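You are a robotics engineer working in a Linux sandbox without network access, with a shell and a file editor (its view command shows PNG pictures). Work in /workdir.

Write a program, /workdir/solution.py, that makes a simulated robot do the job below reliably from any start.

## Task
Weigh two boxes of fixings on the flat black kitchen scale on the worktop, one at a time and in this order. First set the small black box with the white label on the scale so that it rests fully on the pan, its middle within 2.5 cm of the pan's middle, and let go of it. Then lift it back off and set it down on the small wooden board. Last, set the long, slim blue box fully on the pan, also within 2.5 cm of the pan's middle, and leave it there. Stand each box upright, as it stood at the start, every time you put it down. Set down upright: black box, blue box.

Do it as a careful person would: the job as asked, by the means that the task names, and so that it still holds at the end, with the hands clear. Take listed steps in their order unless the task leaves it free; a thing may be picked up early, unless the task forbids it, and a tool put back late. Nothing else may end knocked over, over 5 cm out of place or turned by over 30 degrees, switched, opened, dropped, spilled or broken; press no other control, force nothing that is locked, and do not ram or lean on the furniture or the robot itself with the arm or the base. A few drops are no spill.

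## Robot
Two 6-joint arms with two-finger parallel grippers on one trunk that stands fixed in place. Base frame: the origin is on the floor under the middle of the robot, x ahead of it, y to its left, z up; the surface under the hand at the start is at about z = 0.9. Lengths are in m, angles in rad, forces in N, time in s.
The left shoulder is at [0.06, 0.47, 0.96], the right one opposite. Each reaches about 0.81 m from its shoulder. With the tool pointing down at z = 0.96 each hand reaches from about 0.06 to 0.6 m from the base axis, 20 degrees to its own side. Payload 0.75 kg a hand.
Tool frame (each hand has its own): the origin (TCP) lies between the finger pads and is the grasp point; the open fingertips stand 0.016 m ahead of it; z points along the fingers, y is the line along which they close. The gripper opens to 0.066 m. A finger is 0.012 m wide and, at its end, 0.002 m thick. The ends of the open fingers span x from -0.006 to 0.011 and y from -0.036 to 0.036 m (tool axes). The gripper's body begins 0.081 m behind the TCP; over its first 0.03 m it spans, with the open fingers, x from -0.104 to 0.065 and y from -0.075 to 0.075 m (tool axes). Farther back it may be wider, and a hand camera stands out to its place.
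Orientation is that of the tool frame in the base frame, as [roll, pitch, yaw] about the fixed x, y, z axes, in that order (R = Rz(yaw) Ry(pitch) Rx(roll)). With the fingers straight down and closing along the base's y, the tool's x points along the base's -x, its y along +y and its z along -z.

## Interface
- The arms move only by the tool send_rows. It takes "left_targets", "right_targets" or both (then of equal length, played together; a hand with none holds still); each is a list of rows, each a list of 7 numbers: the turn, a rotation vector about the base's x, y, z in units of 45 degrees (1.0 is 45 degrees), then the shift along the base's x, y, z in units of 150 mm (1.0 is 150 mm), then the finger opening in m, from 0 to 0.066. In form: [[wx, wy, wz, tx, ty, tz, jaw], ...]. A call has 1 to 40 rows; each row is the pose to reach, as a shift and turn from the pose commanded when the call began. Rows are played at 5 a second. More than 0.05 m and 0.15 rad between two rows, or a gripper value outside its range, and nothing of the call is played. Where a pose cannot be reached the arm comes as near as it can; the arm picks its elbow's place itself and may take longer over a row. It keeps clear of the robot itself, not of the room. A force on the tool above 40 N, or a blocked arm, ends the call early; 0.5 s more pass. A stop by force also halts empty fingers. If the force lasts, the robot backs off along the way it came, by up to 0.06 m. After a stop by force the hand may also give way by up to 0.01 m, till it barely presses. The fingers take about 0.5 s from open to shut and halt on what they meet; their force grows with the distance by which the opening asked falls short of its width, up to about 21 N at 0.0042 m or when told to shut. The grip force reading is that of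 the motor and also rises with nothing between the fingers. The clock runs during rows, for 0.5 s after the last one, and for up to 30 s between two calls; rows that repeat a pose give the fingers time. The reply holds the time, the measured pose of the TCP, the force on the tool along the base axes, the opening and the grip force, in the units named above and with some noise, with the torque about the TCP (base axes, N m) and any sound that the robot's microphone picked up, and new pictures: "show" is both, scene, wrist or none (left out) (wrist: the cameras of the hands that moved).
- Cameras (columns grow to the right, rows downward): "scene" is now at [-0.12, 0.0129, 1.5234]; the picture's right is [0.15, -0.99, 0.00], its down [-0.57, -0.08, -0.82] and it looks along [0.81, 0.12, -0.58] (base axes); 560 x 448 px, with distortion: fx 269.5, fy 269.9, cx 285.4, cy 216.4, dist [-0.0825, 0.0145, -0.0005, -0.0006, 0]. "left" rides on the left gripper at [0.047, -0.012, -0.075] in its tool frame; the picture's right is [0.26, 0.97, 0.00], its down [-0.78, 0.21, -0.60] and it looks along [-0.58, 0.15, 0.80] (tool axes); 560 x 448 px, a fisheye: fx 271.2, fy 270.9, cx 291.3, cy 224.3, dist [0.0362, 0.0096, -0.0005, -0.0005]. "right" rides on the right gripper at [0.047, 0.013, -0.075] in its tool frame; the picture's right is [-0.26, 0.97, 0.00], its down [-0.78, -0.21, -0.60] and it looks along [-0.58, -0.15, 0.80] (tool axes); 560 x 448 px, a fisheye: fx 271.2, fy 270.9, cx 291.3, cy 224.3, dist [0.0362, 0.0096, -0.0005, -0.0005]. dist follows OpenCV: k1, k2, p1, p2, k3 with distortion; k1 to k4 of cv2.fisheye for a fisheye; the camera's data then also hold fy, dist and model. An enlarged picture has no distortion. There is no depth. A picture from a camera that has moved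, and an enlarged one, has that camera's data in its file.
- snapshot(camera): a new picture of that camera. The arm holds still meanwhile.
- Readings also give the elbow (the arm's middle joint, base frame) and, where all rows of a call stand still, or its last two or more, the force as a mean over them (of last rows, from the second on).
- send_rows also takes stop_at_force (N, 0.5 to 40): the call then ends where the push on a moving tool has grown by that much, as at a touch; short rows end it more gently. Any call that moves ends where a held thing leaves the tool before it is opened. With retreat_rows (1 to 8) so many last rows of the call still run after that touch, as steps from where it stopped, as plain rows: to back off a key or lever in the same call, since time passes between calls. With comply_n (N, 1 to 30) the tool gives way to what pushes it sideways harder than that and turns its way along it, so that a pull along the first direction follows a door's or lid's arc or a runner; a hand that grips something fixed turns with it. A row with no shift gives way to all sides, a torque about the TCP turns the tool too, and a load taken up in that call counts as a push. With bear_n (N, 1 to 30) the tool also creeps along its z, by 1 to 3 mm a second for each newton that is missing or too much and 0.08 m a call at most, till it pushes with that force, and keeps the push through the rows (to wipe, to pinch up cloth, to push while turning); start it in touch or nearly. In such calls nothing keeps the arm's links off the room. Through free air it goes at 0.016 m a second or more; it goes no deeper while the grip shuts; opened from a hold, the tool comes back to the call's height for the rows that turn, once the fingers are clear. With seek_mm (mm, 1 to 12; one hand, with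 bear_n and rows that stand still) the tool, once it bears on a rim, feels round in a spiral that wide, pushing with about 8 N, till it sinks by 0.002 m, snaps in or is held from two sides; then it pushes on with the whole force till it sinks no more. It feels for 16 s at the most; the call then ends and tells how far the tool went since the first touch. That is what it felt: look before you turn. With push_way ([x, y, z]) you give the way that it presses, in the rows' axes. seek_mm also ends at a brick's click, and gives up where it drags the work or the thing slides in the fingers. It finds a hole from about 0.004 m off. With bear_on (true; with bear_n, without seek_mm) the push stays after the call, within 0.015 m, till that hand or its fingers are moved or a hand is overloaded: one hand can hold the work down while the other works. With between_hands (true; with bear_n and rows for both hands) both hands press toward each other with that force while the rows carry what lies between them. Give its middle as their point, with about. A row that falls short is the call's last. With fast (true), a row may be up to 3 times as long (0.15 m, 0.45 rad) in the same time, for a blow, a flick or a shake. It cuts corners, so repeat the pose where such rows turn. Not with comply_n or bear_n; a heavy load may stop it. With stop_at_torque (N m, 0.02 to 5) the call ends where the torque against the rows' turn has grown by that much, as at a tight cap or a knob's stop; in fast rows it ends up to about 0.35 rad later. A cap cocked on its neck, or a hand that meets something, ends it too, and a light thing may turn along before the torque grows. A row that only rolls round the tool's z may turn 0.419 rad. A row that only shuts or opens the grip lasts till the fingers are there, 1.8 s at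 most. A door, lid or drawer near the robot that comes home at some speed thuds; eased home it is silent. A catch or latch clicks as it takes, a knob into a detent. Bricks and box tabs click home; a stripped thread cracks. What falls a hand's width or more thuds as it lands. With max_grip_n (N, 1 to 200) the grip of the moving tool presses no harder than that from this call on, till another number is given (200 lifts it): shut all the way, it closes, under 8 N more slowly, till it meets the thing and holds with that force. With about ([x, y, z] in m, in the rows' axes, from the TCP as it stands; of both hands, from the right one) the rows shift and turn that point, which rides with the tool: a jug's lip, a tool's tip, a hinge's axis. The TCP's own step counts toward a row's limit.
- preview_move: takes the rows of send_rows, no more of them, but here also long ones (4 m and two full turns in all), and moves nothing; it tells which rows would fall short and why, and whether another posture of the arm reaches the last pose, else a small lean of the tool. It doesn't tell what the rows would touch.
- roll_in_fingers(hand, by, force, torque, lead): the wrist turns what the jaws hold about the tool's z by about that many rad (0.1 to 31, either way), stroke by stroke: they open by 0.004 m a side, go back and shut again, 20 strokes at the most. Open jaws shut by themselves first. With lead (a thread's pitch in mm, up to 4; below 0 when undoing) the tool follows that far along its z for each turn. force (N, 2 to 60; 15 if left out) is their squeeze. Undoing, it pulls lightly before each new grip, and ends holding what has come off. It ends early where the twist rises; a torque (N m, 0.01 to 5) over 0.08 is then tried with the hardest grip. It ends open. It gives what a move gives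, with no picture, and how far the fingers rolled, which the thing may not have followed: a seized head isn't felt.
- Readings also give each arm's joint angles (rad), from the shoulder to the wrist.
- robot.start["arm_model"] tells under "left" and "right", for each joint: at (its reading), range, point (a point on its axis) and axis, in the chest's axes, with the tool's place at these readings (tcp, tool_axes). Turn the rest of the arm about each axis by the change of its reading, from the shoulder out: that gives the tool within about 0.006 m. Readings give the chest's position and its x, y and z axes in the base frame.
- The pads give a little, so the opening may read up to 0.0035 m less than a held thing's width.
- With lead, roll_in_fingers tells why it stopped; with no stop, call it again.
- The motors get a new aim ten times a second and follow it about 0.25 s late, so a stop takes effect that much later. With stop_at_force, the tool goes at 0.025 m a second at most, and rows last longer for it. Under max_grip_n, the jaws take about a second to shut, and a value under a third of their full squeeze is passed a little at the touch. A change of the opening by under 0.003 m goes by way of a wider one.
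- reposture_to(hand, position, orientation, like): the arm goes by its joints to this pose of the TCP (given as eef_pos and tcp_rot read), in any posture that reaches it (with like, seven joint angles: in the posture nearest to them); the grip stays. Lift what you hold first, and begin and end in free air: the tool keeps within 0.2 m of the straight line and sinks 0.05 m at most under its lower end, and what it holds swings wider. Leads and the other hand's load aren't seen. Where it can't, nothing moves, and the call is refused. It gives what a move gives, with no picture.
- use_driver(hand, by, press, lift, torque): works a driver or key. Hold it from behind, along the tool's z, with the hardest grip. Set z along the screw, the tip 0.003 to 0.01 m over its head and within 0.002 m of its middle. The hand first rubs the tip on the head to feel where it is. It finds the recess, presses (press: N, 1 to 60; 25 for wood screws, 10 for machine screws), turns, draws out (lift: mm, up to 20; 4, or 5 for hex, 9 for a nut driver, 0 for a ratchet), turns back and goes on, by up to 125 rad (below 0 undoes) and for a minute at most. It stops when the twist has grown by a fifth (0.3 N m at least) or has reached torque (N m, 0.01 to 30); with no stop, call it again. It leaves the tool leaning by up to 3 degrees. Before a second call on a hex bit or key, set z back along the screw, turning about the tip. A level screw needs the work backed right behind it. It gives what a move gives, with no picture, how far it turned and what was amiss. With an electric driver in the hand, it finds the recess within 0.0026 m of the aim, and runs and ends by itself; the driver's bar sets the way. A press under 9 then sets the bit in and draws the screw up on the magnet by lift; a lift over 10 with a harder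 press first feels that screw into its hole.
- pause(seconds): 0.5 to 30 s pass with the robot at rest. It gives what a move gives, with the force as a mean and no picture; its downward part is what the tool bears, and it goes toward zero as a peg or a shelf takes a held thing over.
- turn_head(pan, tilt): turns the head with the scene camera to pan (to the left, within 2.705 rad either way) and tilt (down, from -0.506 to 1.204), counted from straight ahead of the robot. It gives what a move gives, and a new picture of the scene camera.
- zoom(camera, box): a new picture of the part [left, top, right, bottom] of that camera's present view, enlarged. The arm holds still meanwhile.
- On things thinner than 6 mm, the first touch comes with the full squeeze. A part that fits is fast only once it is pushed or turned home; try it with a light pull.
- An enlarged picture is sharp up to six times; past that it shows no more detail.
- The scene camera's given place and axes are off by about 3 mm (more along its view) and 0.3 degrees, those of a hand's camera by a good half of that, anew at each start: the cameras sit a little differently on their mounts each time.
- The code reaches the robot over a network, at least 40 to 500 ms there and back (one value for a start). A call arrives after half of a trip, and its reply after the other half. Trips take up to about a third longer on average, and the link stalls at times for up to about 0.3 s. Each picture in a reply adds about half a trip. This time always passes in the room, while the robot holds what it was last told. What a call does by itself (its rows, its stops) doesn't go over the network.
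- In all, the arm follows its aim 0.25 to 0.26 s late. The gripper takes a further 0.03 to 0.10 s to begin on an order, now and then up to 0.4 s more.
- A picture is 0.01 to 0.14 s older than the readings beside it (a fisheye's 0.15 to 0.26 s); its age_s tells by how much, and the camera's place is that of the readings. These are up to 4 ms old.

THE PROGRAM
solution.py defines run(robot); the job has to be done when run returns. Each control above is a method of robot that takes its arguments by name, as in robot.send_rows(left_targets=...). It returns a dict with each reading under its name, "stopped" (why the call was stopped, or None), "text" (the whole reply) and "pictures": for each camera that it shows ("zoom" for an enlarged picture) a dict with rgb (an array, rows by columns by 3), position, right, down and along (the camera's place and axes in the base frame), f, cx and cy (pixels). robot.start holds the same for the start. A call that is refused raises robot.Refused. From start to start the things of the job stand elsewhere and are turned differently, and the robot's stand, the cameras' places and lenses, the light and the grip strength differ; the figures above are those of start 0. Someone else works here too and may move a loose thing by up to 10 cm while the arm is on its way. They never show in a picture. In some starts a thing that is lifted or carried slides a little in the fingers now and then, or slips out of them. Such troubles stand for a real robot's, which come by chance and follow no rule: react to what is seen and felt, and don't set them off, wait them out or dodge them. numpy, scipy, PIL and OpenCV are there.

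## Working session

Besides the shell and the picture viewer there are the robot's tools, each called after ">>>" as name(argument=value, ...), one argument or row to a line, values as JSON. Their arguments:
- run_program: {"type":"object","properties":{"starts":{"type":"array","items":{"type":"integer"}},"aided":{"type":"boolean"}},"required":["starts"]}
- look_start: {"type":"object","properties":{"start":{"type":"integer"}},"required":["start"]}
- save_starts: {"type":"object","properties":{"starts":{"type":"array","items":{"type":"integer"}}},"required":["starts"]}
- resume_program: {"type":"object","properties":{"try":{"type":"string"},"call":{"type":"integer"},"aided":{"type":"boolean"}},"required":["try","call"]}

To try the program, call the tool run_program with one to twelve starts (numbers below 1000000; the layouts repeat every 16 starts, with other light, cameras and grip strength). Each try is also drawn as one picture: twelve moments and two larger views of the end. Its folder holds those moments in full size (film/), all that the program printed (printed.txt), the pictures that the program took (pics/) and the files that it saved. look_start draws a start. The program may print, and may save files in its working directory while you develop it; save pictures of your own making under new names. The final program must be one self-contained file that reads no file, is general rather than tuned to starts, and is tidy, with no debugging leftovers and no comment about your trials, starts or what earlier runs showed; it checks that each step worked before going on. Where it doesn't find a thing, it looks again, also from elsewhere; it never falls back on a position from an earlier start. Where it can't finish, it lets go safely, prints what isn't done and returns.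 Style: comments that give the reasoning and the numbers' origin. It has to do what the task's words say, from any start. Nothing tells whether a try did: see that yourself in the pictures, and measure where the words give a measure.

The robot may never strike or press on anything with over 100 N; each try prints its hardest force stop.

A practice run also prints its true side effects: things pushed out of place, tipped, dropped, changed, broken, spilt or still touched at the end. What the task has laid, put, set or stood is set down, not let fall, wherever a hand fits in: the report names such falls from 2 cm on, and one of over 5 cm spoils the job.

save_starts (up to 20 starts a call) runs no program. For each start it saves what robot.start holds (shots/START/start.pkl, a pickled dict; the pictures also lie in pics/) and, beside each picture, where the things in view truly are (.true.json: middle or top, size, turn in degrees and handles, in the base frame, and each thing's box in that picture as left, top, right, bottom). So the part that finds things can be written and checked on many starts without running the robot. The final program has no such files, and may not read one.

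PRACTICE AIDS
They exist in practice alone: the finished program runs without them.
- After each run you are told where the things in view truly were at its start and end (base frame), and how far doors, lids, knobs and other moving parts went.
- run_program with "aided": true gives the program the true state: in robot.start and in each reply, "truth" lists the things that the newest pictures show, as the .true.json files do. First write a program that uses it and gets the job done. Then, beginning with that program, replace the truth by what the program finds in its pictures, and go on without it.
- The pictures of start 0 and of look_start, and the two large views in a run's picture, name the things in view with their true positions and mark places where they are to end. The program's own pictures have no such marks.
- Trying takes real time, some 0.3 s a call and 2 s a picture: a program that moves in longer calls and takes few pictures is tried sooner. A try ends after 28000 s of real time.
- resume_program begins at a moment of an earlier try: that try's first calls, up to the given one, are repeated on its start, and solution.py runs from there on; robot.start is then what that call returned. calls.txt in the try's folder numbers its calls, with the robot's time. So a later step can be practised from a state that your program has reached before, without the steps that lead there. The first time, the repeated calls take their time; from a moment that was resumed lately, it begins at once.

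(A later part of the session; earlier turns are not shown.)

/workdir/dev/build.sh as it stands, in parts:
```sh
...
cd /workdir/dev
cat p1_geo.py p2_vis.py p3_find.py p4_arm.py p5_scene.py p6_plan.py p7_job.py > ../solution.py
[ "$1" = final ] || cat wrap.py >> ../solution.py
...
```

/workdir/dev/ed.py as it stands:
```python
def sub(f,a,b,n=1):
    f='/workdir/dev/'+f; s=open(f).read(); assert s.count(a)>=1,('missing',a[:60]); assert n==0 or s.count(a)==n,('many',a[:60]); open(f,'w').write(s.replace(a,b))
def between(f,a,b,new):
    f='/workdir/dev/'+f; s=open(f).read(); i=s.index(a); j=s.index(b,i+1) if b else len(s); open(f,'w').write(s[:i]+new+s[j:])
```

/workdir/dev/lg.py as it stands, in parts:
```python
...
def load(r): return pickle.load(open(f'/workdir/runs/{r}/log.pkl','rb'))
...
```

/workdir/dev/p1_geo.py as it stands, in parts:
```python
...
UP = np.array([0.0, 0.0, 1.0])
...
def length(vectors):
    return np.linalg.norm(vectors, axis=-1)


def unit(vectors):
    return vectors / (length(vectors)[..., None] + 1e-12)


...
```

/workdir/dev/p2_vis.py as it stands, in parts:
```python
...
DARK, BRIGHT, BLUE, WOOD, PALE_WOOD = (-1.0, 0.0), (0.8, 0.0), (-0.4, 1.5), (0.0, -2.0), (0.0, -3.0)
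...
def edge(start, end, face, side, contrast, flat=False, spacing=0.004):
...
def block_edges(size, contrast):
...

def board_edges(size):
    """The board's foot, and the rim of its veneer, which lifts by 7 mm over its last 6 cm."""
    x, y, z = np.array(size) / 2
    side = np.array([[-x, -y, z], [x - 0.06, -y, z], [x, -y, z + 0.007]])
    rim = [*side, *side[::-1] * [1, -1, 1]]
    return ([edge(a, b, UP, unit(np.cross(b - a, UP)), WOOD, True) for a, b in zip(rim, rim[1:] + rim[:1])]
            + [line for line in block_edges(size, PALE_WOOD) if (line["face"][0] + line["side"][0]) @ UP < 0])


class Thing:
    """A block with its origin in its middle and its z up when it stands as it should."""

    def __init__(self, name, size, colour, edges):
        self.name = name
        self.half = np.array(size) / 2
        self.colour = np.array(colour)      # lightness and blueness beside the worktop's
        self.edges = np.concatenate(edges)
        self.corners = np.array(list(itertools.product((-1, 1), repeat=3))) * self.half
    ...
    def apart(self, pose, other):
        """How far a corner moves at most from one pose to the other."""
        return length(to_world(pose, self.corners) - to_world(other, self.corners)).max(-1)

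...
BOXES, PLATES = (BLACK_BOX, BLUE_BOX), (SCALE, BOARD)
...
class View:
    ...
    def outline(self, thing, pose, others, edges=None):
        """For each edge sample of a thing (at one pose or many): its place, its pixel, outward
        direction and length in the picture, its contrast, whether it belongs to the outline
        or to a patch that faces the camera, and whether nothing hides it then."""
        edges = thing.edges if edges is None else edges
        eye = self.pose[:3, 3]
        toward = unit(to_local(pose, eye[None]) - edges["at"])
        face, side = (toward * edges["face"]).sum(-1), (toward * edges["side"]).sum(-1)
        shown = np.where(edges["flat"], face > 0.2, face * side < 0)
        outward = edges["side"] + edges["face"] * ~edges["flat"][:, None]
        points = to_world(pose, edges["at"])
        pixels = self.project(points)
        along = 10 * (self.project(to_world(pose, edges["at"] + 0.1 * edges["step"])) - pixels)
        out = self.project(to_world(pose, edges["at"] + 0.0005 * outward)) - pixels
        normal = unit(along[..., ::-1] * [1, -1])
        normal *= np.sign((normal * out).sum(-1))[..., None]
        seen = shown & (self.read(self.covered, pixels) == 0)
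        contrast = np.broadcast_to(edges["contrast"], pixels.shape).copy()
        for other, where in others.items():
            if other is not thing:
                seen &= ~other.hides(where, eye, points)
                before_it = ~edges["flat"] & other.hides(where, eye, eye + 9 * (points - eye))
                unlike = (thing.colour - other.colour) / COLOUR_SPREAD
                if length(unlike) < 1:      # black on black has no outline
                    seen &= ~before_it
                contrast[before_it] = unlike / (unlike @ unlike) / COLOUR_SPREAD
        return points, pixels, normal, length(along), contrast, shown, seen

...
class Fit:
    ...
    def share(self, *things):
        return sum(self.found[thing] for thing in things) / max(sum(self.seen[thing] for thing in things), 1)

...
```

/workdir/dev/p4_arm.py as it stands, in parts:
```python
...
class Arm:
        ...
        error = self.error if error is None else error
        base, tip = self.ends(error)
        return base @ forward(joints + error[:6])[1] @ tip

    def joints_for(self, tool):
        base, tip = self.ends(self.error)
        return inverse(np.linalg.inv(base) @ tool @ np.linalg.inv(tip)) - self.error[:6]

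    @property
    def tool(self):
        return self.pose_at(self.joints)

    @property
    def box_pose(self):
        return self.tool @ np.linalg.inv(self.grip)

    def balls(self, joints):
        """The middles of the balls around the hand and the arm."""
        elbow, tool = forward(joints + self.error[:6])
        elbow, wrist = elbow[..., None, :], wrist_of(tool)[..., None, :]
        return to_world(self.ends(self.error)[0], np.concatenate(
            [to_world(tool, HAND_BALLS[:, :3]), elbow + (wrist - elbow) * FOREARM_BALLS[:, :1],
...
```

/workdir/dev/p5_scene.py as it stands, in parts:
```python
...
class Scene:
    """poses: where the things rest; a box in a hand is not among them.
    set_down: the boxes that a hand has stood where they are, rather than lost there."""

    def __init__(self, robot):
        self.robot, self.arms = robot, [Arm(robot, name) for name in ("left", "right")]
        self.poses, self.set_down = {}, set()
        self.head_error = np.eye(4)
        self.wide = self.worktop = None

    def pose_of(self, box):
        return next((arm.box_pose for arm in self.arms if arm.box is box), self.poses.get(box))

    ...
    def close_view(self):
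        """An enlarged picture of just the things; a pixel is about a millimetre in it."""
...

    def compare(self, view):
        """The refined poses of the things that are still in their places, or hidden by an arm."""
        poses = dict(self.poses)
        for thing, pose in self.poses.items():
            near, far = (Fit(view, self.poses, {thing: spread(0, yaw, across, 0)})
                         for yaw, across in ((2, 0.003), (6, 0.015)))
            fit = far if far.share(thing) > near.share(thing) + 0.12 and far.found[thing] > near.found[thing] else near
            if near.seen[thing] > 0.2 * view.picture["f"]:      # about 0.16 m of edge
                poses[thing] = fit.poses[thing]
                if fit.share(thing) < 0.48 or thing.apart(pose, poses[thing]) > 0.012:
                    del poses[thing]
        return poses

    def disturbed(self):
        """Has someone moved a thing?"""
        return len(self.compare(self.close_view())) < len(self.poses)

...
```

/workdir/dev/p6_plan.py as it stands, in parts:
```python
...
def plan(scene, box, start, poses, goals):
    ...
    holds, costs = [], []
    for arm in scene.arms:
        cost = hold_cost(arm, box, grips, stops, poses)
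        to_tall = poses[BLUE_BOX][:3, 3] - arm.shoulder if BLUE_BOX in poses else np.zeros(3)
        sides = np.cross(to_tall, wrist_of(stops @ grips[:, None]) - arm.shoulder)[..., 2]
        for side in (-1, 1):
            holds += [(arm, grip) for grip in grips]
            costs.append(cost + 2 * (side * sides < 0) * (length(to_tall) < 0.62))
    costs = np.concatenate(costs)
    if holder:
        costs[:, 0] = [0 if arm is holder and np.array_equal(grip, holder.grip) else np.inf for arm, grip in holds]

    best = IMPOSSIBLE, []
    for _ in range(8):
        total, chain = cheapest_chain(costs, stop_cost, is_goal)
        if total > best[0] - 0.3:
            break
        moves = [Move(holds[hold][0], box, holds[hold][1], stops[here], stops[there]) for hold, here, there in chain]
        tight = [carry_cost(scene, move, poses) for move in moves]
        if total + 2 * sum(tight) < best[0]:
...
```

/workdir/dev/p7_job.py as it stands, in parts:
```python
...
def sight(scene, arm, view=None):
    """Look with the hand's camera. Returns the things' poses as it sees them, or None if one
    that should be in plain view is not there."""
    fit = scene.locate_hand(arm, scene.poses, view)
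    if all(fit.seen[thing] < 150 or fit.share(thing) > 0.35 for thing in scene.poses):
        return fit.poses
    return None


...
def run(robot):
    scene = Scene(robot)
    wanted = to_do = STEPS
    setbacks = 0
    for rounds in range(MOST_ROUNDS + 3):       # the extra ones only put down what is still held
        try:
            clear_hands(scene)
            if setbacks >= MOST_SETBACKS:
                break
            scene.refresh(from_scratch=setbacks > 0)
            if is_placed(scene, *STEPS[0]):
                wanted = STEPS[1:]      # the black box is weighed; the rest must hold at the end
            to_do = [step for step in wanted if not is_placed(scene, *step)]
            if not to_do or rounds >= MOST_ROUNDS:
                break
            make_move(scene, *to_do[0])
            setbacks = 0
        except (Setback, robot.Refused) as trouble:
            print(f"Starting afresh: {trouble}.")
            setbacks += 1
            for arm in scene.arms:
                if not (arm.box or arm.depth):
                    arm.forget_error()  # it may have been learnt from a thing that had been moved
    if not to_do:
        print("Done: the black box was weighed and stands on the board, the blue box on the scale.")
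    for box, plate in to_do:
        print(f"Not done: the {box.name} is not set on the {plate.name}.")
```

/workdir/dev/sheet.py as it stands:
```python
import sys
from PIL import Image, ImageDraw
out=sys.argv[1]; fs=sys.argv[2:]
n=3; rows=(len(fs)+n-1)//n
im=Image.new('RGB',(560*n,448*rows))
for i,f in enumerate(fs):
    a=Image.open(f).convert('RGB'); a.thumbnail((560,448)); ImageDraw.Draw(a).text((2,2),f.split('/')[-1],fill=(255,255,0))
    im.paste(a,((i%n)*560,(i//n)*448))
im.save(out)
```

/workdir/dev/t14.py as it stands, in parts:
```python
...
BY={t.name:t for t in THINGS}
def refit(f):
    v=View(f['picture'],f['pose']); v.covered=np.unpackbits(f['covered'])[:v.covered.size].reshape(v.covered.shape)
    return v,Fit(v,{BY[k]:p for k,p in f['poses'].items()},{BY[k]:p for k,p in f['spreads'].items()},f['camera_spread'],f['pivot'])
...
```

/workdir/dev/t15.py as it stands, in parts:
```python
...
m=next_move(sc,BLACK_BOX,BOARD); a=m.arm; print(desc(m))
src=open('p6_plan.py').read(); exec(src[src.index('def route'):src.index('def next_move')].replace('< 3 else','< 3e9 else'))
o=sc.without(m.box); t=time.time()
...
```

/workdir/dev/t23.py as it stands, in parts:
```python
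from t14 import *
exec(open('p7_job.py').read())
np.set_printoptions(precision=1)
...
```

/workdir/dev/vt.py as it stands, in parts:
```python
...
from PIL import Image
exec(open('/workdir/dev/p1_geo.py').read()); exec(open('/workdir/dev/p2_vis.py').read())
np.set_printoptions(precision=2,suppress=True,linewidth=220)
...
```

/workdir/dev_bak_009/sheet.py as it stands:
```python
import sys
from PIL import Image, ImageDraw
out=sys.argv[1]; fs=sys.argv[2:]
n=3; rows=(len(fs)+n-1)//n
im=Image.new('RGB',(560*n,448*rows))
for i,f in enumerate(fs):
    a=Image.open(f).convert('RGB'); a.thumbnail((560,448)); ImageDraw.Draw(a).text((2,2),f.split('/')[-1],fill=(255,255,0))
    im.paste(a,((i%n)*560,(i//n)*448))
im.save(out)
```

>>> run_program(
  starts=[28,29,33,53,57,67,70,9,10,13,52,49],
  aided=true,
)

```text
start 28: the program ran to its end; ended at 379 s after 181 calls; force stops 0; side effects: none; picture: runs/013_start28/film.png
truly, at the start (base frame, m): brad box middle [0.307, -0.083, 0.942], turned -90.0 degrees; kitchen scale pan top [0.448, -0.225, 0.918], turned -90.0 degrees; veneered panel middle [0.649, 0.076, 0.909], turned -107.0 degrees; shim box middle [0.332, 0.143, 1.01], turned -144.0 degrees; kitchen scale tare button middle [0.344, -0.28, 0.919], slid to -0.0 (shut 0.0, open 0.002); kitchen scale middle [0.43, -0.225, 0.909], turned -90.0 degrees
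truly, at the end (base frame, m): brad box middle [0.65, 0.075, 0.96], turned 29.0 degrees; kitchen scale pan top [0.448, -0.225, 0.918], turned -90.0 degrees; veneered panel middle [0.648, 0.076, 0.909], turned -107.0 degrees; shim box middle [0.447, -0.225, 1.028], turned -124.0 degrees; kitchen scale tare button middle [0.344, -0.28, 0.919], slid to -0.0 (shut 0.0, open 0.002); kitchen scale middle [0.43, -0.225, 0.909], turned -90.0 degrees; screw clamp middle [0.599, 0.288, 1.471], turned -90.0 degrees; clamp pad middle [0.628, 0.288, 1.455], slid to 0.0001 (shut -0.012, open 0.008); clamp arm middle [0.591, 0.288, 1.499], slid to 0.0 (shut -0.031, open 0.055)
truly, parts that move: kitchen scale tare button slides from 0 (shut) to 2 (open) mm: -0 at the start, -0 to -0 on the way, -0 at the end; clamp pad slides from -12 (shut) to 8 (open) mm: 0.1 at the start, 0.1 to 0.1 on the way, 0.1 at the end; clamp arm slides from -31 (shut) to 55 (open) mm: 0 at the start, 0 to 0 on the way, 0 at the end; dishwasher start button slides from 0 (shut) to 4 (open) mm: -0 at the start, -0 to -0 on the way, -0 at the end; clamp handle turns from -2160 (shut) to 1440 (open) degrees: 21.6 at the start, 21.6 to 21.6 on the way, 21.6 at the end
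Done: the black box was weighed and stands on the board, the blue box on the scale.

start 29: the program ran to its end; ended at 291 s after 159 calls; force stops 0; side effects: none; picture: runs/013_start29/film.png
truly, at the start (base frame, m): brad box middle [0.404, 0.066, 0.942], turned -90.0 degrees; kitchen scale pan top [0.498, -0.062, 0.918], turned -90.0 degrees; veneered panel middle [0.697, 0.147, 0.909], turned -164.0 degrees; shim box middle [0.413, 0.209, 1.01], turned 79.0 degrees; kitchen scale tare button middle [0.394, -0.117, 0.919], slid to -0.0 (shut 0.0, open 0.002); kitchen scale middle [0.48, -0.062, 0.909], turned -90.0 degrees; dishwasher start button middle [0.343, -0.208, 0.78], slid to -0.0 (shut 0.0, open 0.004)
truly, at the end (base frame, m): brad box middle [0.698, 0.148, 0.96], turned -90.0 degrees; kitchen scale pan top [0.498, -0.062, 0.918], turned -90.0 degrees; veneered panel middle [0.697, 0.147, 0.909], turned -164.0 degrees; shim box middle [0.497, -0.064, 1.028], turned -79.0 degrees; kitchen scale tare button middle [0.394, -0.117, 0.919], slid to -0.0 (shut 0.0, open 0.002); screw clamp middle [0.649, 0.288, 1.471], turned -90.0 degrees
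truly, parts that move: kitchen scale tare button slides from 0 (shut) to 2 (open) mm: -0 at the start, -0 to -0 on the way, -0 at the end; dishwasher start button slides from 0 (shut) to 4 (open) mm: -0 at the start, -0 to -0 on the way, -0 at the end; clamp pad slides from -12 (shut) to 8 (open) mm: 0.1 at the start, 0.1 to 0.1 on the way, 0.1 at the end; clamp arm slides from -31 (shut) to 55 (open) mm: 0 at the start, 0 to 0 on the way, 0 at the end; clamp handle turns from -2160 (shut) to 1440 (open) degrees: 21.6 at the start, 21.6 to 21.6 on the way, 21.6 at the end
Done: the black box was weighed and stands on the board, the blue box on the scale.

start 33: the program ran to its end; ended at 296 s after 170 calls; force stops 0; side effects: none; picture: runs/013_start33/film.png
truly, at the start (base frame, m): brad box middle [0.346, 0.084, 0.942], turned -90.0 degrees; kitchen scale pan top [0.491, -0.08, 0.918], turned -90.0 degrees; veneered panel middle [0.587, 0.219, 0.909], turned -179.0 degrees; shim box middle [0.369, 0.22, 1.01], turned 115.0 degrees; kitchen scale tare button middle [0.387, -0.135, 0.919], slid to -0.0 (shut 0.0, open 0.002); kitchen scale middle [0.473, -0.08, 0.909], turned -90.0 degrees; dishwasher start button middle [0.293, -0.108, 0.78], slid to -0.0 (shut 0.0, open 0.004)
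truly, at the end (base frame, m): brad box middle [0.588, 0.22, 0.96], turned -90.0 degrees; kitchen scale pan top [0.491, -0.08, 0.918], turned -90.0 degrees; veneered panel middle [0.588, 0.219, 0.909], turned -179.0 degrees; shim box middle [0.485, -0.083, 1.028], turned 54.0 degrees; screw clamp middle [0.599, 0.388, 1.471], turned -90.0 degrees; kitchen scale tare button middle [0.387, -0.135, 0.919], slid to -0.0 (shut 0.0, open 0.002); clamp pad middle [0.629, 0.388, 1.455], slid to 0.0001 (shut -0.012, open 0.008); clamp arm middle [0.591, 0.388, 1.499], slid to 0.0 (shut -0.031, open 0.055); kitchen scale middle [0.473, -0.08, 0.909], turned -90.0 degrees
truly, parts that move: kitchen scale tare button slides from 0 (shut) to 2 (open) mm: -0 at the start, -0 to -0 on the way, -0 at the end; dishwasher start button slides from 0 (shut) to 4 (open) mm: -0 at the start, -0 to -0 on the way, -0 at the end; clamp pad slides from -12 (shut) to 8 (open) mm: 0.1 at the start, 0.1 to 0.1 on the way, 0.1 at the end; clamp handle turns from -2160 (shut) to 1440 (open) degrees: 21.6 at the start, 21.6 to 21.6 on the way, 21.6 at the end; clamp arm slides from -31 (shut) to 55 (open) mm: 0 at the start, 0 to 0 on the way, 0 at the end
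Done: the black box was weighed and stands on the board, the blue box on the scale.

start 53: the program ran to its end; ended at 348 s after 163 calls; force stops 0; side effects: none; picture: runs/013_start53/film.png
truly, at the start (base frame, m): brad box middle [0.4, 0.072, 0.942], turned -90.0 degrees; kitchen scale pan top [0.489, -0.08, 0.918], turned -90.0 degrees; veneered panel middle [0.704, 0.128, 0.909], turned -80.0 degrees; shim box middle [0.374, 0.18, 1.01], turned 28.0 degrees; kitchen scale tare button middle [0.385, -0.135, 0.919], slid to -0.0 (shut 0.0, open 0.002); kitchen scale middle [0.471, -0.08, 0.909], turned -90.0 degrees; dishwasher start button middle [0.293, -0.108, 0.78], slid to -0.0 (shut 0.0, open 0.004); screw clamp middle [0.599, 0.388, 1.471], turned -90.0 degrees
truly, at the end (base frame, m): brad box middle [0.707, 0.128, 0.96], turned -91.0 degrees; kitchen scale pan top [0.489, -0.08, 0.918], turned -90.0 degrees; veneered panel middle [0.704, 0.128, 0.909], turned -80.0 degrees; shim box middle [0.488, -0.082, 1.028], turned -31.0 degrees; screw clamp middle [0.599, 0.388, 1.471], turned -90.0 degrees; kitchen scale tare button middle [0.385, -0.135, 0.919], slid to -0.0 (shut 0.0, open 0.002); clamp arm middle [0.591, 0.388, 1.499], slid to 0.0 (shut -0.031, open 0.055)
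truly, parts that move: kitchen scale tare button slides from 0 (shut) to 2 (open) mm: -0 at the start, -0 to -0 on the way, -0 at the end; dishwasher start button slides from 0 (shut) to 4 (open) mm: -0 at the start, -0 to -0 on the way, -0 at the end; clamp pad slides from -12 (shut) to 8 (open) mm: 0.1 at the start, 0.1 to 0.1 on the way, 0.1 at the end; clamp arm slides from -31 (shut) to 55 (open) mm: 0 at the start, 0 to 0 on the way, 0 at the end
Done: the black box was weighed and stands on the board, the blue box on the scale.

start 57: the program ran to its end; ended at 473 s after 190 calls; force stops 0; side effects: none; picture: runs/013_start57/film.png
truly, at the start (base frame, m): brad box middle [0.336, -0.015, 0.942], turned -90.0 degrees; kitchen scale pan top [0.448, -0.246, 0.918], turned -90.0 degrees; veneered panel middle [0.614, 0.018, 0.909], turned -127.0 degrees; shim box middle [0.381, 0.165, 1.01], turned -81.0 degrees; kitchen scale tare button middle [0.344, -0.301, 0.919], slid to -0.0 (shut 0.0, open 0.002); kitchen scale middle [0.43, -0.246, 0.909], turned -90.0 degrees; dishwasher start button middle [0.293, -0.108, 0.78], slid to -0.0 (shut 0.0, open 0.004)
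truly, at the end (base frame, m): brad box middle [0.449, -0.246, 0.96], turned -90.0 degrees; veneered panel middle [0.614, 0.018, 0.909], turned -127.0 degrees; shim box middle [0.381, 0.165, 1.01], turned -81.0 degrees; kitchen scale tare button middle [0.344, -0.301, 0.919], slid to -0.0 (shut 0.0, open 0.002); kitchen scale middle [0.43, -0.246, 0.909], turned -90.0 degrees; screw clamp middle [0.599, 0.388, 1.471], turned -90.0 degrees; clamp pad middle [0.629, 0.388, 1.455], slid to 0.0001 (shut -0.012, open 0.008); clamp arm middle [0.591, 0.388, 1.499], slid to 0.0 (shut -0.031, open 0.055)
truly, parts that move: kitchen scale tare button slides from 0 (shut) to 2 (open) mm: -0 at the start, -0 to -0 on the way, -0 at the end; dishwasher start button slides from 0 (shut) to 4 (open) mm: -0 at the start, -0 to -0 on the way, -0 at the end; clamp pad slides from -12 (shut) to 8 (open) mm: 0.1 at the start, 0.1 to 0.1 on the way, 0.1 at the end; clamp arm slides from -31 (shut) to 55 (open) mm: 0 at the start, 0 to 0 on the way, 0 at the end
Starting afresh: the right hand does not see the things where they were.
Starting afresh: the right hand does not see the things where they were.
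Starting afresh: the right hand does not see the things where they were.
Starting afresh: the right hand does not see the things where they were.
Starting afresh: the right hand does not see the things where they were.
Starting afresh: the right hand does not see the things where they were.
Starting afresh: the right hand does not see the things where they were.
Not done: the black box is not set on the board.
Not done: the blue box is not set on the scale.

start 67: the program ran to its end; ended at 385 s after 212 calls; force stops 0; side effects: none; picture: runs/013_start67/film.png
truly, at the start (base frame, m): brad box middle [0.427, 0.024, 0.942], turned -90.0 degrees; kitchen scale pan top [0.498, -0.14, 0.918], turned -90.0 degrees; veneered panel middle [0.704, 0.141, 0.909], turned 152.0 degrees; shim box middle [0.358, 0.117, 1.01], turned 49.0 degrees; kitchen scale tare button middle [0.394, -0.195, 0.919], slid to -0.0 (shut 0.0, open 0.002); kitchen scale middle [0.48, -0.14, 0.909], turned -90.0 degrees; dishwasher start button middle [0.343, -0.058, 0.78], slid to -0.0 (shut 0.0, open 0.004)
truly, at the end (base frame, m): brad box middle [0.704, 0.141, 0.96], turned -131.0 degrees; kitchen scale pan top [0.498, -0.14, 0.918], turned -90.0 degrees; veneered panel middle [0.704, 0.141, 0.909], turned 152.0 degrees; shim box middle [0.497, -0.141, 1.028], turned 50.0 degrees; kitchen scale tare button middle [0.394, -0.195, 0.919], slid to -0.0 (shut 0.0, open 0.002); screw clamp middle [0.649, 0.438, 1.471], turned -90.0 degrees; kitchen scale middle [0.48, -0.14, 0.909], turned -90.0 degrees
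truly, parts that move: kitchen scale tare button slides from 0 (shut) to 2 (open) mm: -0 at the start, -0 to -0 on the way, -0 at the end; dishwasher start button slides from 0 (shut) to 4 (open) mm: -0 at the start, -0 to -0 on the way, -0 at the end; clamp pad slides from -12 (shut) to 8 (open) mm: 0.1 at the start, 0.1 to 0.1 on the way, 0.1 at the end
Done: the black box was weighed and stands on the board, the blue box on the scale.

start 70: the program ran to its end; ended at 519 s after 265 calls; force stops 0; side effects: none; picture: runs/013_start70/film.png
truly, at the start (base frame, m): brad box middle [0.482, 0.033, 0.942], turned -90.0 degrees; kitchen scale pan top [0.548, -0.133, 0.918], turned -90.0 degrees; veneered panel middle [0.641, 0.187, 0.909], turned 72.0 degrees; shim box middle [0.47, 0.167, 1.01], turned 174.0 degrees; kitchen scale tare button middle [0.444, -0.188, 0.919], slid to -0.0 (shut 0.0, open 0.002); kitchen scale middle [0.53, -0.133, 0.909], turned -90.0 degrees; dishwasher start button middle [0.393, -0.258, 0.78], slid to -0.0 (shut 0.0, open 0.004)
truly, at the end (base frame, m): brad box middle [0.643, 0.187, 0.96], turned -90.0 degrees; kitchen scale pan top [0.548, -0.133, 0.918], turned -90.0 degrees; veneered panel middle [0.641, 0.187, 0.909], turned 72.0 degrees; shim box middle [0.548, -0.133, 1.028], turned 156.0 degrees; kitchen scale tare button middle [0.444, -0.188, 0.919], slid to -0.0 (shut 0.0, open 0.002); kitchen scale middle [0.53, -0.133, 0.909], turned -90.0 degrees; dishwasher start button middle [0.393, -0.258, 0.78], slid to -0.0 (shut 0.0, open 0.004)
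truly, parts that move: kitchen scale tare button slides from 0 (shut) to 2 (open) mm: -0 at the start, -0 to -0 on the way, -0 at the end; dishwasher start button slides from 0 (shut) to 4 (open) mm: -0 at the start, -0 to -0 on the way, -0 at the end; clamp arm slides from -31 (shut) to 55 (open) mm: 0 at the start, 0 to 0 on the way, 0 at the end
Done: the black box was weighed and stands on the board, the blue box on the scale.

start 9: the program ran to its end; ended at 422 s after 186 calls; force stops 0; side effects: none; picture: runs/013_start9/film.png
truly, at the start (base frame, m): brad box middle [0.336, -0.015, 0.942], turned -90.0 degrees; kitchen scale pan top [0.448, -0.246, 0.918], turned -90.0 degrees; veneered panel middle [0.614, 0.018, 0.909], turned -127.0 degrees; shim box middle [0.381, 0.165, 1.01], turned -81.0 degrees; kitchen scale tare button middle [0.344, -0.301, 0.919], slid to -0.0 (shut 0.0, open 0.002); kitchen scale middle [0.43, -0.246, 0.909], turned -90.0 degrees; dishwasher start button middle [0.293, -0.108, 0.78], slid to -0.0 (shut 0.0, open 0.004)
truly, at the end (base frame, m): brad box middle [0.449, -0.246, 0.96], turned -90.0 degrees; veneered panel middle [0.614, 0.018, 0.909], turned -127.0 degrees; shim box middle [0.381, 0.165, 1.01], turned -81.0 degrees; kitchen scale tare button middle [0.344, -0.301, 0.919], slid to -0.0 (shut 0.0, open 0.002); kitchen scale middle [0.43, -0.246, 0.909], turned -90.0 degrees; screw clamp middle [0.599, 0.388, 1.471], turned -90.0 degrees; clamp pad middle [0.628, 0.388, 1.455], slid to 0.0001 (shut -0.012, open 0.008); clamp arm middle [0.591, 0.388, 1.499], slid to 0.0 (shut -0.031, open 0.055)
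truly, parts that move: kitchen scale tare button slides from 0 (shut) to 2 (open) mm: -0 at the start, -0 to -0 on the way, -0 at the end; dishwasher start button slides from 0 (shut) to 4 (open) mm: -0 at the start, -0 to -0 on the way, -0 at the end; clamp pad slides from -12 (shut) to 8 (open) mm: 0.1 at the start, 0.1 to 0.1 on the way, 0.1 at the end; clamp arm slides from -31 (shut) to 55 (open) mm: 0 at the start, 0 to 0 on the way, 0 at the end
Starting afresh: the right hand does not see the things where they were.
Starting afresh: the right hand does not see the things where they were.
Starting afresh: the right hand does not see the things where they were.
Starting afresh: the right hand does not see the things where they were.
Starting afresh: the right hand does not see the things where they were.
Starting afresh: the right hand does not see the things where they were.
Starting afresh: the right hand does not see the things where they were.
Not done: the black box is not set on the board.
Not done: the blue box is not set on the scale.

start 10: the program ran to its end; ended at 462 s after 245 calls; force stops 0; side effects: none; picture: runs/013_start10/film.png
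truly, at the start (base frame, m): brad box middle [0.375, -0.006, 0.942], turned -90.0 degrees; kitchen scale pan top [0.448, -0.145, 0.918], turned -90.0 degrees; veneered panel middle [0.53, 0.177, 0.909], turned 162.0 degrees; shim box middle [0.365, 0.212, 1.01], turned 121.0 degrees; kitchen scale tare button middle [0.344, -0.2, 0.919], slid to -0.0 (shut 0.0, open 0.002); kitchen scale middle [0.43, -0.145, 0.909], turned -90.0 degrees; dishwasher start button middle [0.293, -0.208, 0.78], slid to -0.0 (shut 0.0, open 0.004)
truly, at the end (base frame, m): brad box middle [0.53, 0.175, 0.96], turned -7.0 degrees; kitchen scale pan top [0.448, -0.145, 0.918], turned -90.0 degrees; veneered panel middle [0.53, 0.177, 0.909], turned 162.0 degrees; shim box middle [0.444, -0.147, 1.028], turned 20.0 degrees; kitchen scale tare button middle [0.344, -0.2, 0.919], slid to -0.0 (shut 0.0, open 0.002); screw clamp middle [0.599, 0.288, 1.471], turned -90.0 degrees; kitchen scale middle [0.43, -0.145, 0.909], turned -90.0 degrees; clamp arm middle [0.591, 0.288, 1.499], slid to 0.0 (shut -0.031, open 0.055); dishwasher start button middle [0.293, -0.208, 0.78], slid to -0.0 (shut 0.0, open 0.004); screw clamp middle [0.599, 0.642, 1.476], turned -90.0 degrees
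truly, parts that move: kitchen scale tare button slides from 0 (shut) to 2 (open) mm: -0 at the start, -0 to -0 on the way, -0 at the end; dishwasher start button slides from 0 (shut) to 4 (open) mm: -0 at the start, -0 to -0 on the way, -0 at the end; clamp arm slides from -31 (shut) to 55 (open) mm: 0 at the start, 0 to 0 on the way, 0 at the end
Starting afresh: the black box slipped out of the fingers.
Starting afresh: the right hand does not see the things where they were.
Starting afresh: the blue box has slid in the fingers.
Done: the black box was weighed and stands on the board, the blue box on the scale.
[29 59s] STOPPED stopped in row 6 (right hand): the held thing left the tool; the commanded pose is now the measured one

start 13: the program ran to its end; ended at 349 s after 173 calls; force stops 0; side effects: none; picture: runs/013_start13/film.png
truly, at the start (base frame, m): brad box middle [0.404, 0.066, 0.942], turned -90.0 degrees; kitchen scale pan top [0.498, -0.062, 0.918], turned -90.0 degrees; veneered panel middle [0.697, 0.147, 0.909], turned -164.0 degrees; shim box middle [0.413, 0.209, 1.01], turned 79.0 degrees; kitchen scale tare button middle [0.394, -0.117, 0.919], slid to -0.0 (shut 0.0, open 0.002); kitchen scale middle [0.48, -0.062, 0.909], turned -90.0 degrees; dishwasher start button middle [0.343, -0.208, 0.78], slid to -0.0 (shut 0.0, open 0.004)
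truly, at the end (base frame, m): brad box middle [0.699, 0.146, 0.96], turned -90.0 degrees; kitchen scale pan top [0.498, -0.062, 0.918], turned -90.0 degrees; veneered panel middle [0.697, 0.147, 0.909], turned -164.0 degrees; shim box middle [0.499, -0.062, 1.028], turned 160.0 degrees; kitchen scale tare button middle [0.394, -0.117, 0.919], slid to -0.0 (shut 0.0, open 0.002); screw clamp middle [0.649, 0.288, 1.471], turned -90.0 degrees; dishwasher start button middle [0.343, -0.208, 0.78], slid to -0.0 (shut 0.0, open 0.004)
truly, parts that move: kitchen scale tare button slides from 0 (shut) to 2 (open) mm: -0 at the start, -0 to -0 on the way, -0 at the end; dishwasher start button slides from 0 (shut) to 4 (open) mm: -0 at the start, -0 to -0 on the way, -0 at the end; clamp pad slides from -12 (shut) to 8 (open) mm: 0.1 at the start, 0.1 to 0.1 on the way, 0.1 at the end; clamp arm slides from -31 (shut) to 55 (open) mm: 0 at the start, 0 to 0 on the way, 0 at the end; clamp handle turns from -2160 (shut) to 1440 (open) degrees: 21.6 at the start, 21.6 to 21.6 on the way, 21.6 at the end; clamp arm slides from -31 (shut) to 65 (open) mm: 0 at the start, 0 to 0 on the way, 0 at the end
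Done: the black box was weighed and stands on the board, the blue box on the scale.

start 52: the program ran to its end; ended at 270 s after 162 calls; force stops 0; side effects: none; picture: runs/013_start52/film.png
truly, at the start (base frame, m): brad box middle [0.347, -0.162, 0.942], turned -90.0 degrees; kitchen scale pan top [0.448, -0.307, 0.918], turned -90.0 degrees; veneered panel middle [0.635, -0.186, 0.909], turned -101.0 degrees; shim box middle [0.365, -0.054, 1.01], turned -92.0 degrees; kitchen scale tare button middle [0.344, -0.362, 0.919], slid to -0.0 (shut 0.0, open 0.002); kitchen scale middle [0.43, -0.307, 0.909], turned -90.0 degrees; work glove middle [0.643, -0.299, 1.463]
truly, at the end (base frame, m): brad box middle [0.639, -0.185, 0.96], turned -91.0 degrees; kitchen scale pan top [0.448, -0.307, 0.918], turned -90.0 degrees; veneered panel middle [0.635, -0.186, 0.909], turned -101.0 degrees; shim box middle [0.445, -0.307, 1.028], turned -93.0 degrees; kitchen scale tare button middle [0.344, -0.362, 0.919], slid to -0.0 (shut 0.0, open 0.002); kitchen scale middle [0.43, -0.307, 0.909], turned -90.0 degrees; screw clamp middle [0.599, 0.238, 1.471], turned -90.0 degrees; screw clamp middle [0.599, 0.592, 1.476], turned -90.0 degrees; dishwasher start button middle [0.293, -0.258, 0.78], slid to -0.0 (shut 0.0, open 0.004); work glove middle [0.643, -0.299, 1.463]; clamp pad middle [0.628, 0.238, 1.455], slid to 0.0001 (shut -0.012, open 0.008); clamp arm middle [0.591, 0.238, 1.499], slid to 0.0 (shut -0.031, open 0.055)
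truly, parts that move: kitchen scale tare button slides from 0 (shut) to 2 (open) mm: -0 at the start, -0 to -0 on the way, -0 at the end; clamp pad slides from -12 (shut) to 8 (open) mm: 0.1 at the start, 0.1 to 0.1 on the way, 0.1 at the end; clamp arm slides from -31 (shut) to 55 (open) mm: 0 at the start, 0 to 0 on the way, 0 at the end; dishwasher start button slides from 0 (shut) to 4 (open) mm: -0 at the start, -0 to -0 on the way, -0 at the end
Done: the black box was weighed and stands on the board, the blue box on the scale.

start 49: the program ran to its end; ended at 378 s after 178 calls; force stops 0; side effects: none; picture: runs/013_start49/film.png
truly, at the start (base frame, m): brad box middle [0.346, 0.084, 0.942], turned -90.0 degrees; kitchen scale pan top [0.491, -0.08, 0.918], turned -90.0 degrees; veneered panel middle [0.587, 0.219, 0.909], turned -179.0 degrees; shim box middle [0.369, 0.22, 1.01], turned 115.0 degrees; kitchen scale tare button middle [0.387, -0.135, 0.919], slid to -0.0 (shut 0.0, open 0.002); kitchen scale middle [0.473, -0.08, 0.909], turned -90.0 degrees
truly, at the end (base frame, m): brad box middle [0.591, 0.22, 0.96], turned -72.0 degrees; kitchen scale pan top [0.491, -0.08, 0.918], turned -90.0 degrees; veneered panel middle [0.587, 0.219, 0.909], turned -179.0 degrees; shim box middle [0.485, -0.081, 1.028], turned 55.0 degrees; screw clamp middle [0.599, 0.388, 1.471], turned -90.0 degrees; kitchen scale tare button middle [0.387, -0.135, 0.919], slid to -0.0 (shut 0.0, open 0.002); clamp pad middle [0.629, 0.388, 1.455], slid to 0.0001 (shut -0.012, open 0.008); clamp arm middle [0.591, 0.388, 1.499], slid to 0.0 (shut -0.031, open 0.055)
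truly, parts that move: kitchen scale tare button slides from 0 (shut) to 2 (open) mm: -0 at the start, -0 to -0 on the way, -0 at the end; clamp pad slides from -12 (shut) to 8 (open) mm: 0.1 at the start, 0.1 to 0.1 on the way, 0.1 at the end; clamp arm slides from -31 (shut) to 55 (open) mm: 0 at the start, 0 to 0 on the way, 0 at the end; dishwasher start button slides from 0 (shut) to 4 (open) mm: -0 at the start, -0 to -0 on the way, -0 at the end; clamp handle turns from -2160 (shut) to 1440 (open) degrees: 21.6 at the start, 21.6 to 21.6 on the way, 21.6 at the end
Starting afresh: something has been moved.
Done: the black box was weighed and stands on the board, the blue box on the scale.
```

```bash
cd /workdir/dev; python3 ev.py 013 | sed 's/the right hand does not see the things where they were/R-nosee/g'; grep -n -B8 -m1 SETBACK ../runs/013_start9/trace.txt | cut -c1-200;  grep -B2 SETBACK ../runs/013_start57/trace.txt | grep locate | cut -c1-200 | head -3; grep -B2 'SETBACK the right' ../runs/013_start10/trace.txt | cut -c1-200
```

```text
9 58:SETBACK R-nosee | 76:SETBACK R-nosee | 96:SETBACK R-nosee | 116:SETBACK R-nosee | 136:SETBACK R-nosee | 158:SETBACK R-nosee | 180:SETBACK R-nosee lboar=0.23@76
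10 29:STOPPED stopped in row 6 (right hand): the held thing left the tool; the co | 29:SETBACK the black box slipped out of the fingers | 48:SETBACK R-nosee | 76:hold blac 1.00/520 apart 7 tilt 1.5 foot 945 | 150:hold blac 0.96/560 apart 5 tilt 0.6 foot 930 | 153:hold blac 0.96/568 apart 8 tilt 0.8 foot 939 | 188:hold blue 1.00/312 apart 23 tilt 0.7 foot 919 | 188:SETBACK the blue box has slid in the fingers lboar=0.49@48 lblac=0.05@48
13  lboar=0.61@56
28  
29  lboar=0.51@93
33  cboar=0.56@109
49 14:MOVED black [62. -6.  0.] | 15:SETBACK something has been moved cblac=0.31@15
52 111:hold blac 0.94/749 apart 7 tilt 0.5 foot 930 
53  
57 62:SETBACK R-nosee | 82:SETBACK R-nosee | 104:SETBACK R-nosee | 124:SETBACK R-nosee | 144:SETBACK R-nosee | 164:SETBACK R-nosee | 184:SETBACK R-nosee lboar=0.25@104
67  cscal=0.47@9 cboar=0.58@199 lboar=0.37@106
70  
119-[55 103s] sight True 
120-[55 103s] route 0.00 q3 2.20 q5 0.92
121-[57 106s]    fit compare blue 1.00/529 strain 0.0  [ 0.  0. -0. -0. -0.  0.]
122-[57 106s]    fit compare scal 0.98/254 strain 0.1  [ 0.   0.  -0.2 -0.3  0.1  0. ]
123-[57 106s]    fit compare boar 0.95/557 strain 0.1  [ 0.   0.  -0.1  0.2  0.1  0. ]
124-[57 106s]    fit compare blac 1.00/155 strain 0.1  [ 0.   0.  -0.1 -0.1 -0.   0. ]
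125-[58 106s]    fit locate blue 0.00/0 scal 1.00/272 boar 0.33/317 blac 0.84/688 strain 1.2 [-0.  -0.1 -0.2  0.4 -1.1 -0.7]
126-[58 106s] sight False 
127:[58 106s] SETBACK the right hand does not see the things where they were
[62 125s]    fit locate blue 0.00/0 scal 1.00/281 boar 0.28/295 blac 1.00/576 strain 1.0 [-0.  -0.  -0.  -0.4 -0.1 -0.4]
[82 179s]    fit locate blue 0.00/0 scal 1.00/267 boar 0.27/300 blac 1.00/576 strain 0.7 [-0.   0.   0.  -0.2 -0.1 -0.1]
[104 236s]    fit locate blue 0.00/0 scal 1.00/250 boar 0.25/184 blac 1.00/536 strain 1.1 [-0.  -0.1 -0.  -0.2 -0.1 -0.3]
[48 106s]    fit locate blue 1.00/98 scal 0.89/652 boar 0.49/390 blac 0.05/958 strain 2.5 [-0.1 -0.2 -0.   0.5 -0.6 -1.3]
[48 106s] sight False 
[48 106s] SETBACK the right hand does not see the things where they were
```

```bash
cd /workdir/dev; R=../runs/013_start; python3 sheet.py ../pics/s.png ${R}9/o_058_locate.jpg ${R}57/o_062_locate.jpg ${R}10/o_048_locate.jpg ${R}67/o_009_compare.jpg ${R}67/o_106_locate.jpg ${R}33/o_109_compare.jpg; awk -F'[][ ]' '$2>=28 && $2<=58' ${R}10/trace.txt | grep -E 'TRUTH|refresh|search|pick|SETB|blac' | cut -c1-230
```

```text
[29 59s]       TRUTH black box (0.377, -0.008, 0.942) -87.0 0
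[29 59s] SETBACK the black box slipped out of the fingers
[37 78s] search blue box (368.6,210.0,1010.0) yaw 120.3 tilt 0.0 share 0.99/273 merit 252
[37 78s] search scale (432.0,-148.7,909.0) yaw -90.2 tilt 0.0 share 1.00/320 merit 297
[37 78s] search board (532.8,175.8,909.0) yaw 162.2 tilt 0.0 share 0.83/231 merit 124
[37 78s] search black box (380.3,-10.6,942.5) yaw -87.0 tilt 0.0 share 0.91/261 merit 195
[38 78s]    fit compare blac 0.93/559 strain 0.3  [ 0.   0.  -0.1 -0.5 -0.7  0. ]
[38 78s] refresh None blue (368.3,209.8,1010.0) yaw 120.7 tilt 0.0; scal (431.8,-149.4,909.0) yaw -90.1 tilt 0.0; boar (533.1,174.4,909.0) yaw 162.4 tilt 0.0; blac (379.8,-11.4,942.5) yaw -87.1 tilt 0.0
[38 78s] is_placed False black box scale [154.7 -94.8]
[38 78s] is_placed False black box scale [154.7 -94.8]
[38 78s] is_placed False black box board [ 240.9 -200. ]
[38 78s] plan 1.20 right blac lean 38 az 3->3 [379.8 -11.4]->[ 449.8 -149.4]
[39 78s]    fit locate blue 0.00/0 scal 0.98/441 boar 0.99/177 blac 0.98/90 strain 1.0 [ 0.  -0.1 -0.  -0.6  0.5  0.7]
[41 101s]    fit compare blac 0.92/526 strain 0.1  [ 0.   0.  -0.   0.  -0.2  0. ]
[42 101s]    fit locate blue 1.00/141 scal 0.99/438 boar 0.99/294 blac 0.95/186 strain 1.5 [ 0.   0.1  0.1 -0.7 -0.1  1.5]
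[44 104s]    fit compare blac 0.97/158 strain 0.2  [0.  0.  0.4 0.2 0.3 0. ]
[45 104s]    fit locate blue 0.97/172 scal 0.80/753 boar 0.81/585 blac 0.88/657 strain 1.4 [-0.1 -0.1 -0.2 -0.2  0.1 -0.6]
[46 106s]       TRUTH black box (0.408, 0.039, 0.942) -87.0 0
[47 106s]       TRUTH black box (0.415, 0.049, 0.942) -87.0 0
[47 106s]    fit compare blac 0.00/0 strain 0.0  [0. 0. 0. 0. 0. 0.]
[48 106s]       TRUTH black box (0.419, 0.056, 0.942) -87.0 0
[48 106s]    fit locate blue 1.00/98 scal 0.89/652 boar 0.49/390 blac 0.05/958 strain 2.5 [-0.1 -0.2 -0.   0.5 -0.6 -1.3]
[48 106s] SETBACK the right hand does not see the things where they were
[51 117s] search blue box (368.5,210.0,1010.0) yaw 120.2 tilt 0.0 share 0.99/273 merit 251
[51 117s] search scale (432.0,-148.7,909.0) yaw -90.0 tilt 0.0 share 1.00/320 merit 298
[51 117s] search board (533.0,176.2,909.0) yaw 162.0 tilt 0.0 share 0.83/231 merit 125
[51 117s] search black box (422.4,53.8,942.5) yaw -87.1 tilt 0.0 share 0.92/252 merit 189
[52 117s]    fit compare blac 0.97/539 strain 0.3  [ 0.   0.  -0.1 -0.6 -0.8  0. ]
[52 117s] refresh None blue (368.3,209.8,1010.0) yaw 120.7 tilt 0.0; scal (431.8,-149.3,909.0) yaw -90.0 tilt 0.0; boar (533.1,174.3,909.0) yaw 162.4 tilt 0.0; blac (421.8,53.0,942.5) yaw -87.2 tilt 0.0
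[52 117s] is_placed False black box scale [ 204.3 -159.1]
[52 117s] is_placed False black box scale [ 204.3 -159.1]
[52 117s] is_placed False black box board [ 164.6 -125.8]
[52 117s] plan 1.36 right blac lean 65 az 3->3 [421.8  53. ]->[ 449.8 -149.3]
[53 117s]    fit locate blue 0.00/0 scal 0.98/438 boar 0.99/152 blac 0.98/73 strain 1.3 [-1.5 -1.5 -0.   2.9 -2.  -3.8]
[55 141s]    fit compare blac 0.97/381 strain 0.1  [ 0.   0.  -0.1  0.  -0.2  0. ]
[56 141s]    fit locate blue 0.00/0 scal 1.00/186 boar 0.00/0 blac 0.00/0 strain 0.8 [-0.2 -0.3  0.4 -0.4  1.5  1.2]
[58 144s]    fit compare blac 0.00/0 strain 0.0  [0. 0. 0. 0. 0. 0.]
```

View /workdir/pics/s.png

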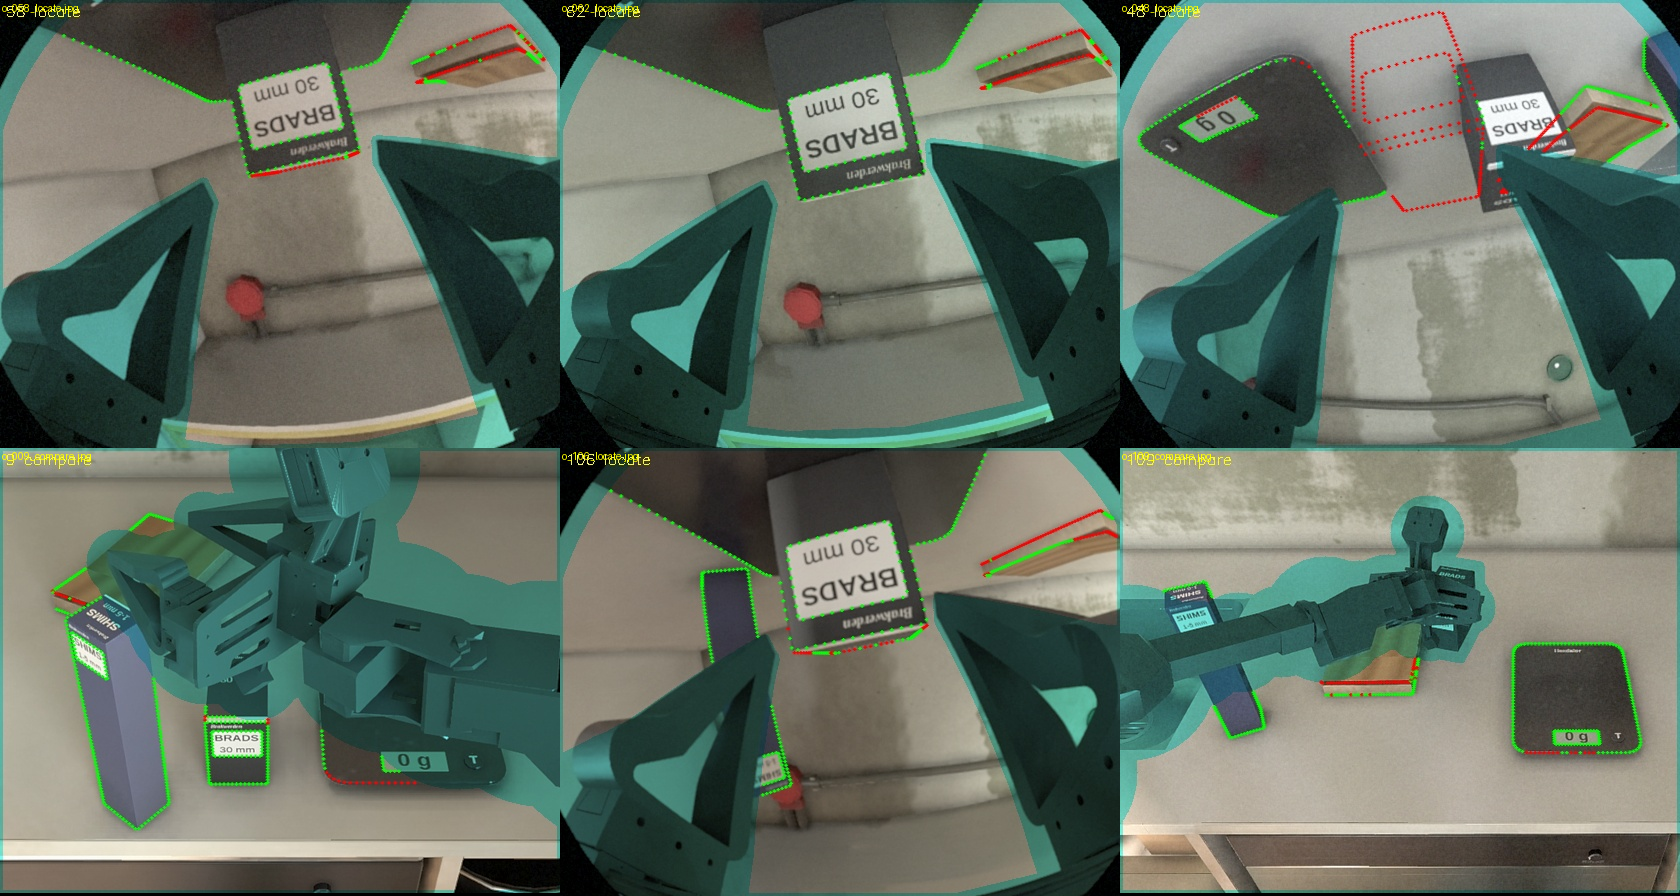

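```bash
cd /workdir/dev; python3 - <<'E'
from ed import *
between('p2_vis.py','def board_edges','class Thing','''def board_edges(size):
    """The board's foot, and the rim of its veneer, which lifts by 7 mm over its last 6 cm.
    The rim's face is tipped inward, as the far rim stands out even when seen from low down."""
    x, y, z = np.array(size) / 2
    side = np.array([[-x, -y, z], [x - 0.06, -y, z], [x, -y, z + 0.007]])
    rim = [*side, *side[::-1] * [1, -1, 1]]
    edges = [line for line in block_edges(size, PALE_WOOD) if (line["face"][0] + line["side"][0]) @ UP < 0]
    for a, b in zip(rim, rim[1:] + rim[:1]):
        outward = unit(np.cross(b - a, UP))
        edges.append(edge(a, b, UP - 0.2 * outward, outward, WOOD, True))
    return edges


''')
sub('p2_vis.py','''        return points, pixels, normal, length(along), contrast, shown, seen''','''        size = length(along)
        if thing in PLATES:                 # their near edges fade into pale sides and shadows
            size[(toward * outward)[..., :2].sum(-1) > 0.2] *= 0.3
        return points, pixels, normal, size, contrast, shown, seen''')
sub('p5_scene.py','''    set_down: the boxes that a hand has stood where they are, rather than lost there."""''','''    set_down: the boxes that a hand has stood where they are, rather than lost there.
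    setbacks: how many there have been since the last move that went well."""''')
sub('p5_scene.py','''        self.poses, self.set_down = {}, set()''','''        self.poses, self.set_down, self.setbacks = {}, set(), 0''')
sub('p5_scene.py','''    def pose_of(self, box):''','''    @property
    def strictness(self):
        """Setback after setback suggests a poor view rather than things that keep moving."""
        return 0.7 ** max(self.setbacks - 1, 0)

    def pose_of(self, box):''')
sub('p5_scene.py','''    def compare(self, view):
        """The refined poses of the things that are still in their places, or hidden by an arm."""''','''    def compare(self, view, strictness=1):
        """The refined poses of the things that are still in their places, or hidden by an arm.
        By chance, up to a third of a thing's edges may match where it is not."""''')
sub('p5_scene.py','''if fit.share(thing) < 0.48 or thing.apart(pose, poses[thing]) > 0.012:''','''if fit.share(thing) < 0.5 * strictness or thing.apart(pose, poses[thing]) > 0.012 / strictness:''')
sub('p5_scene.py','self.compare(self.close_view())','self.compare(self.close_view(), self.strictness)')
sub('p7_job.py','fit.share(thing) > 0.35 for thing in scene.poses','fit.share(thing) > 0.35 * scene.strictness for thing in scene.poses')
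sub('p6_plan.py','''    costs = np.concatenate(costs)
    if holder:''','''    costs = np.concatenate(costs)
    # What has failed twice is not tried in quite the same way again.
    costs += (1 - scene.strictness) * np.random.default_rng(scene.setbacks).random((len(holds), 1))
    if holder:''')
sub('p7_job.py','''    setbacks = 0
    for rounds''','''    for rounds''')
sub('p7_job.py','if setbacks >=','if scene.setbacks >='); sub('p7_job.py','from_scratch=setbacks > 0','from_scratch=scene.setbacks > 0')
sub('p7_job.py','            setbacks = 0','            scene.setbacks = 0'); sub('p7_job.py','            setbacks += 1','            scene.setbacks += 1')
E
cat > t25.py <<'E'
"""refit all logged locate/compare fits; list low shares"""
from t14 import *
import glob
for d in sorted(glob.glob(f'/workdir/runs/{sys.argv[1]}_start*')):
    run=d.split('/')[-1]; out=[]
    for f in load(run)[1]:
        if f['who']=='locate' or f['who']=='compare' and list(f['spreads'])[0] in('scale','board') and list(f['spreads'].values())[0][3,3]<.01:
            if run[-2:] in('t9','57') and f['n']>85: break
            v,fit=refit(f)
            for k in f['spreads']:
                t=BY[k]
                if fit.seen[t]>100 and fit.share(t)<(.55 if f['who']=='locate' else .7): out.append(f"{f['n']}{f['who'][0]} {k[:4]} {fit.share(t):.2f}/{fit.seen[t]:.0f}")
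    print(run,' | '.join(out),flush=True)
E
timeout 570 python3 t25.py 013
```

```text
013_start10 48l blac 0.06/958 | 180l boar 0.52/164
013_start13 
013_start28 
013_start29 67l blac 0.49/105
013_start33 109c boar 0.63/121
013_start49 
013_start52 
013_start53 
013_start57 
013_start67 158c boar 0.67/179 | 212c boar 0.58/247
013_start70 243l blac 0.54/139
013_start9 
```

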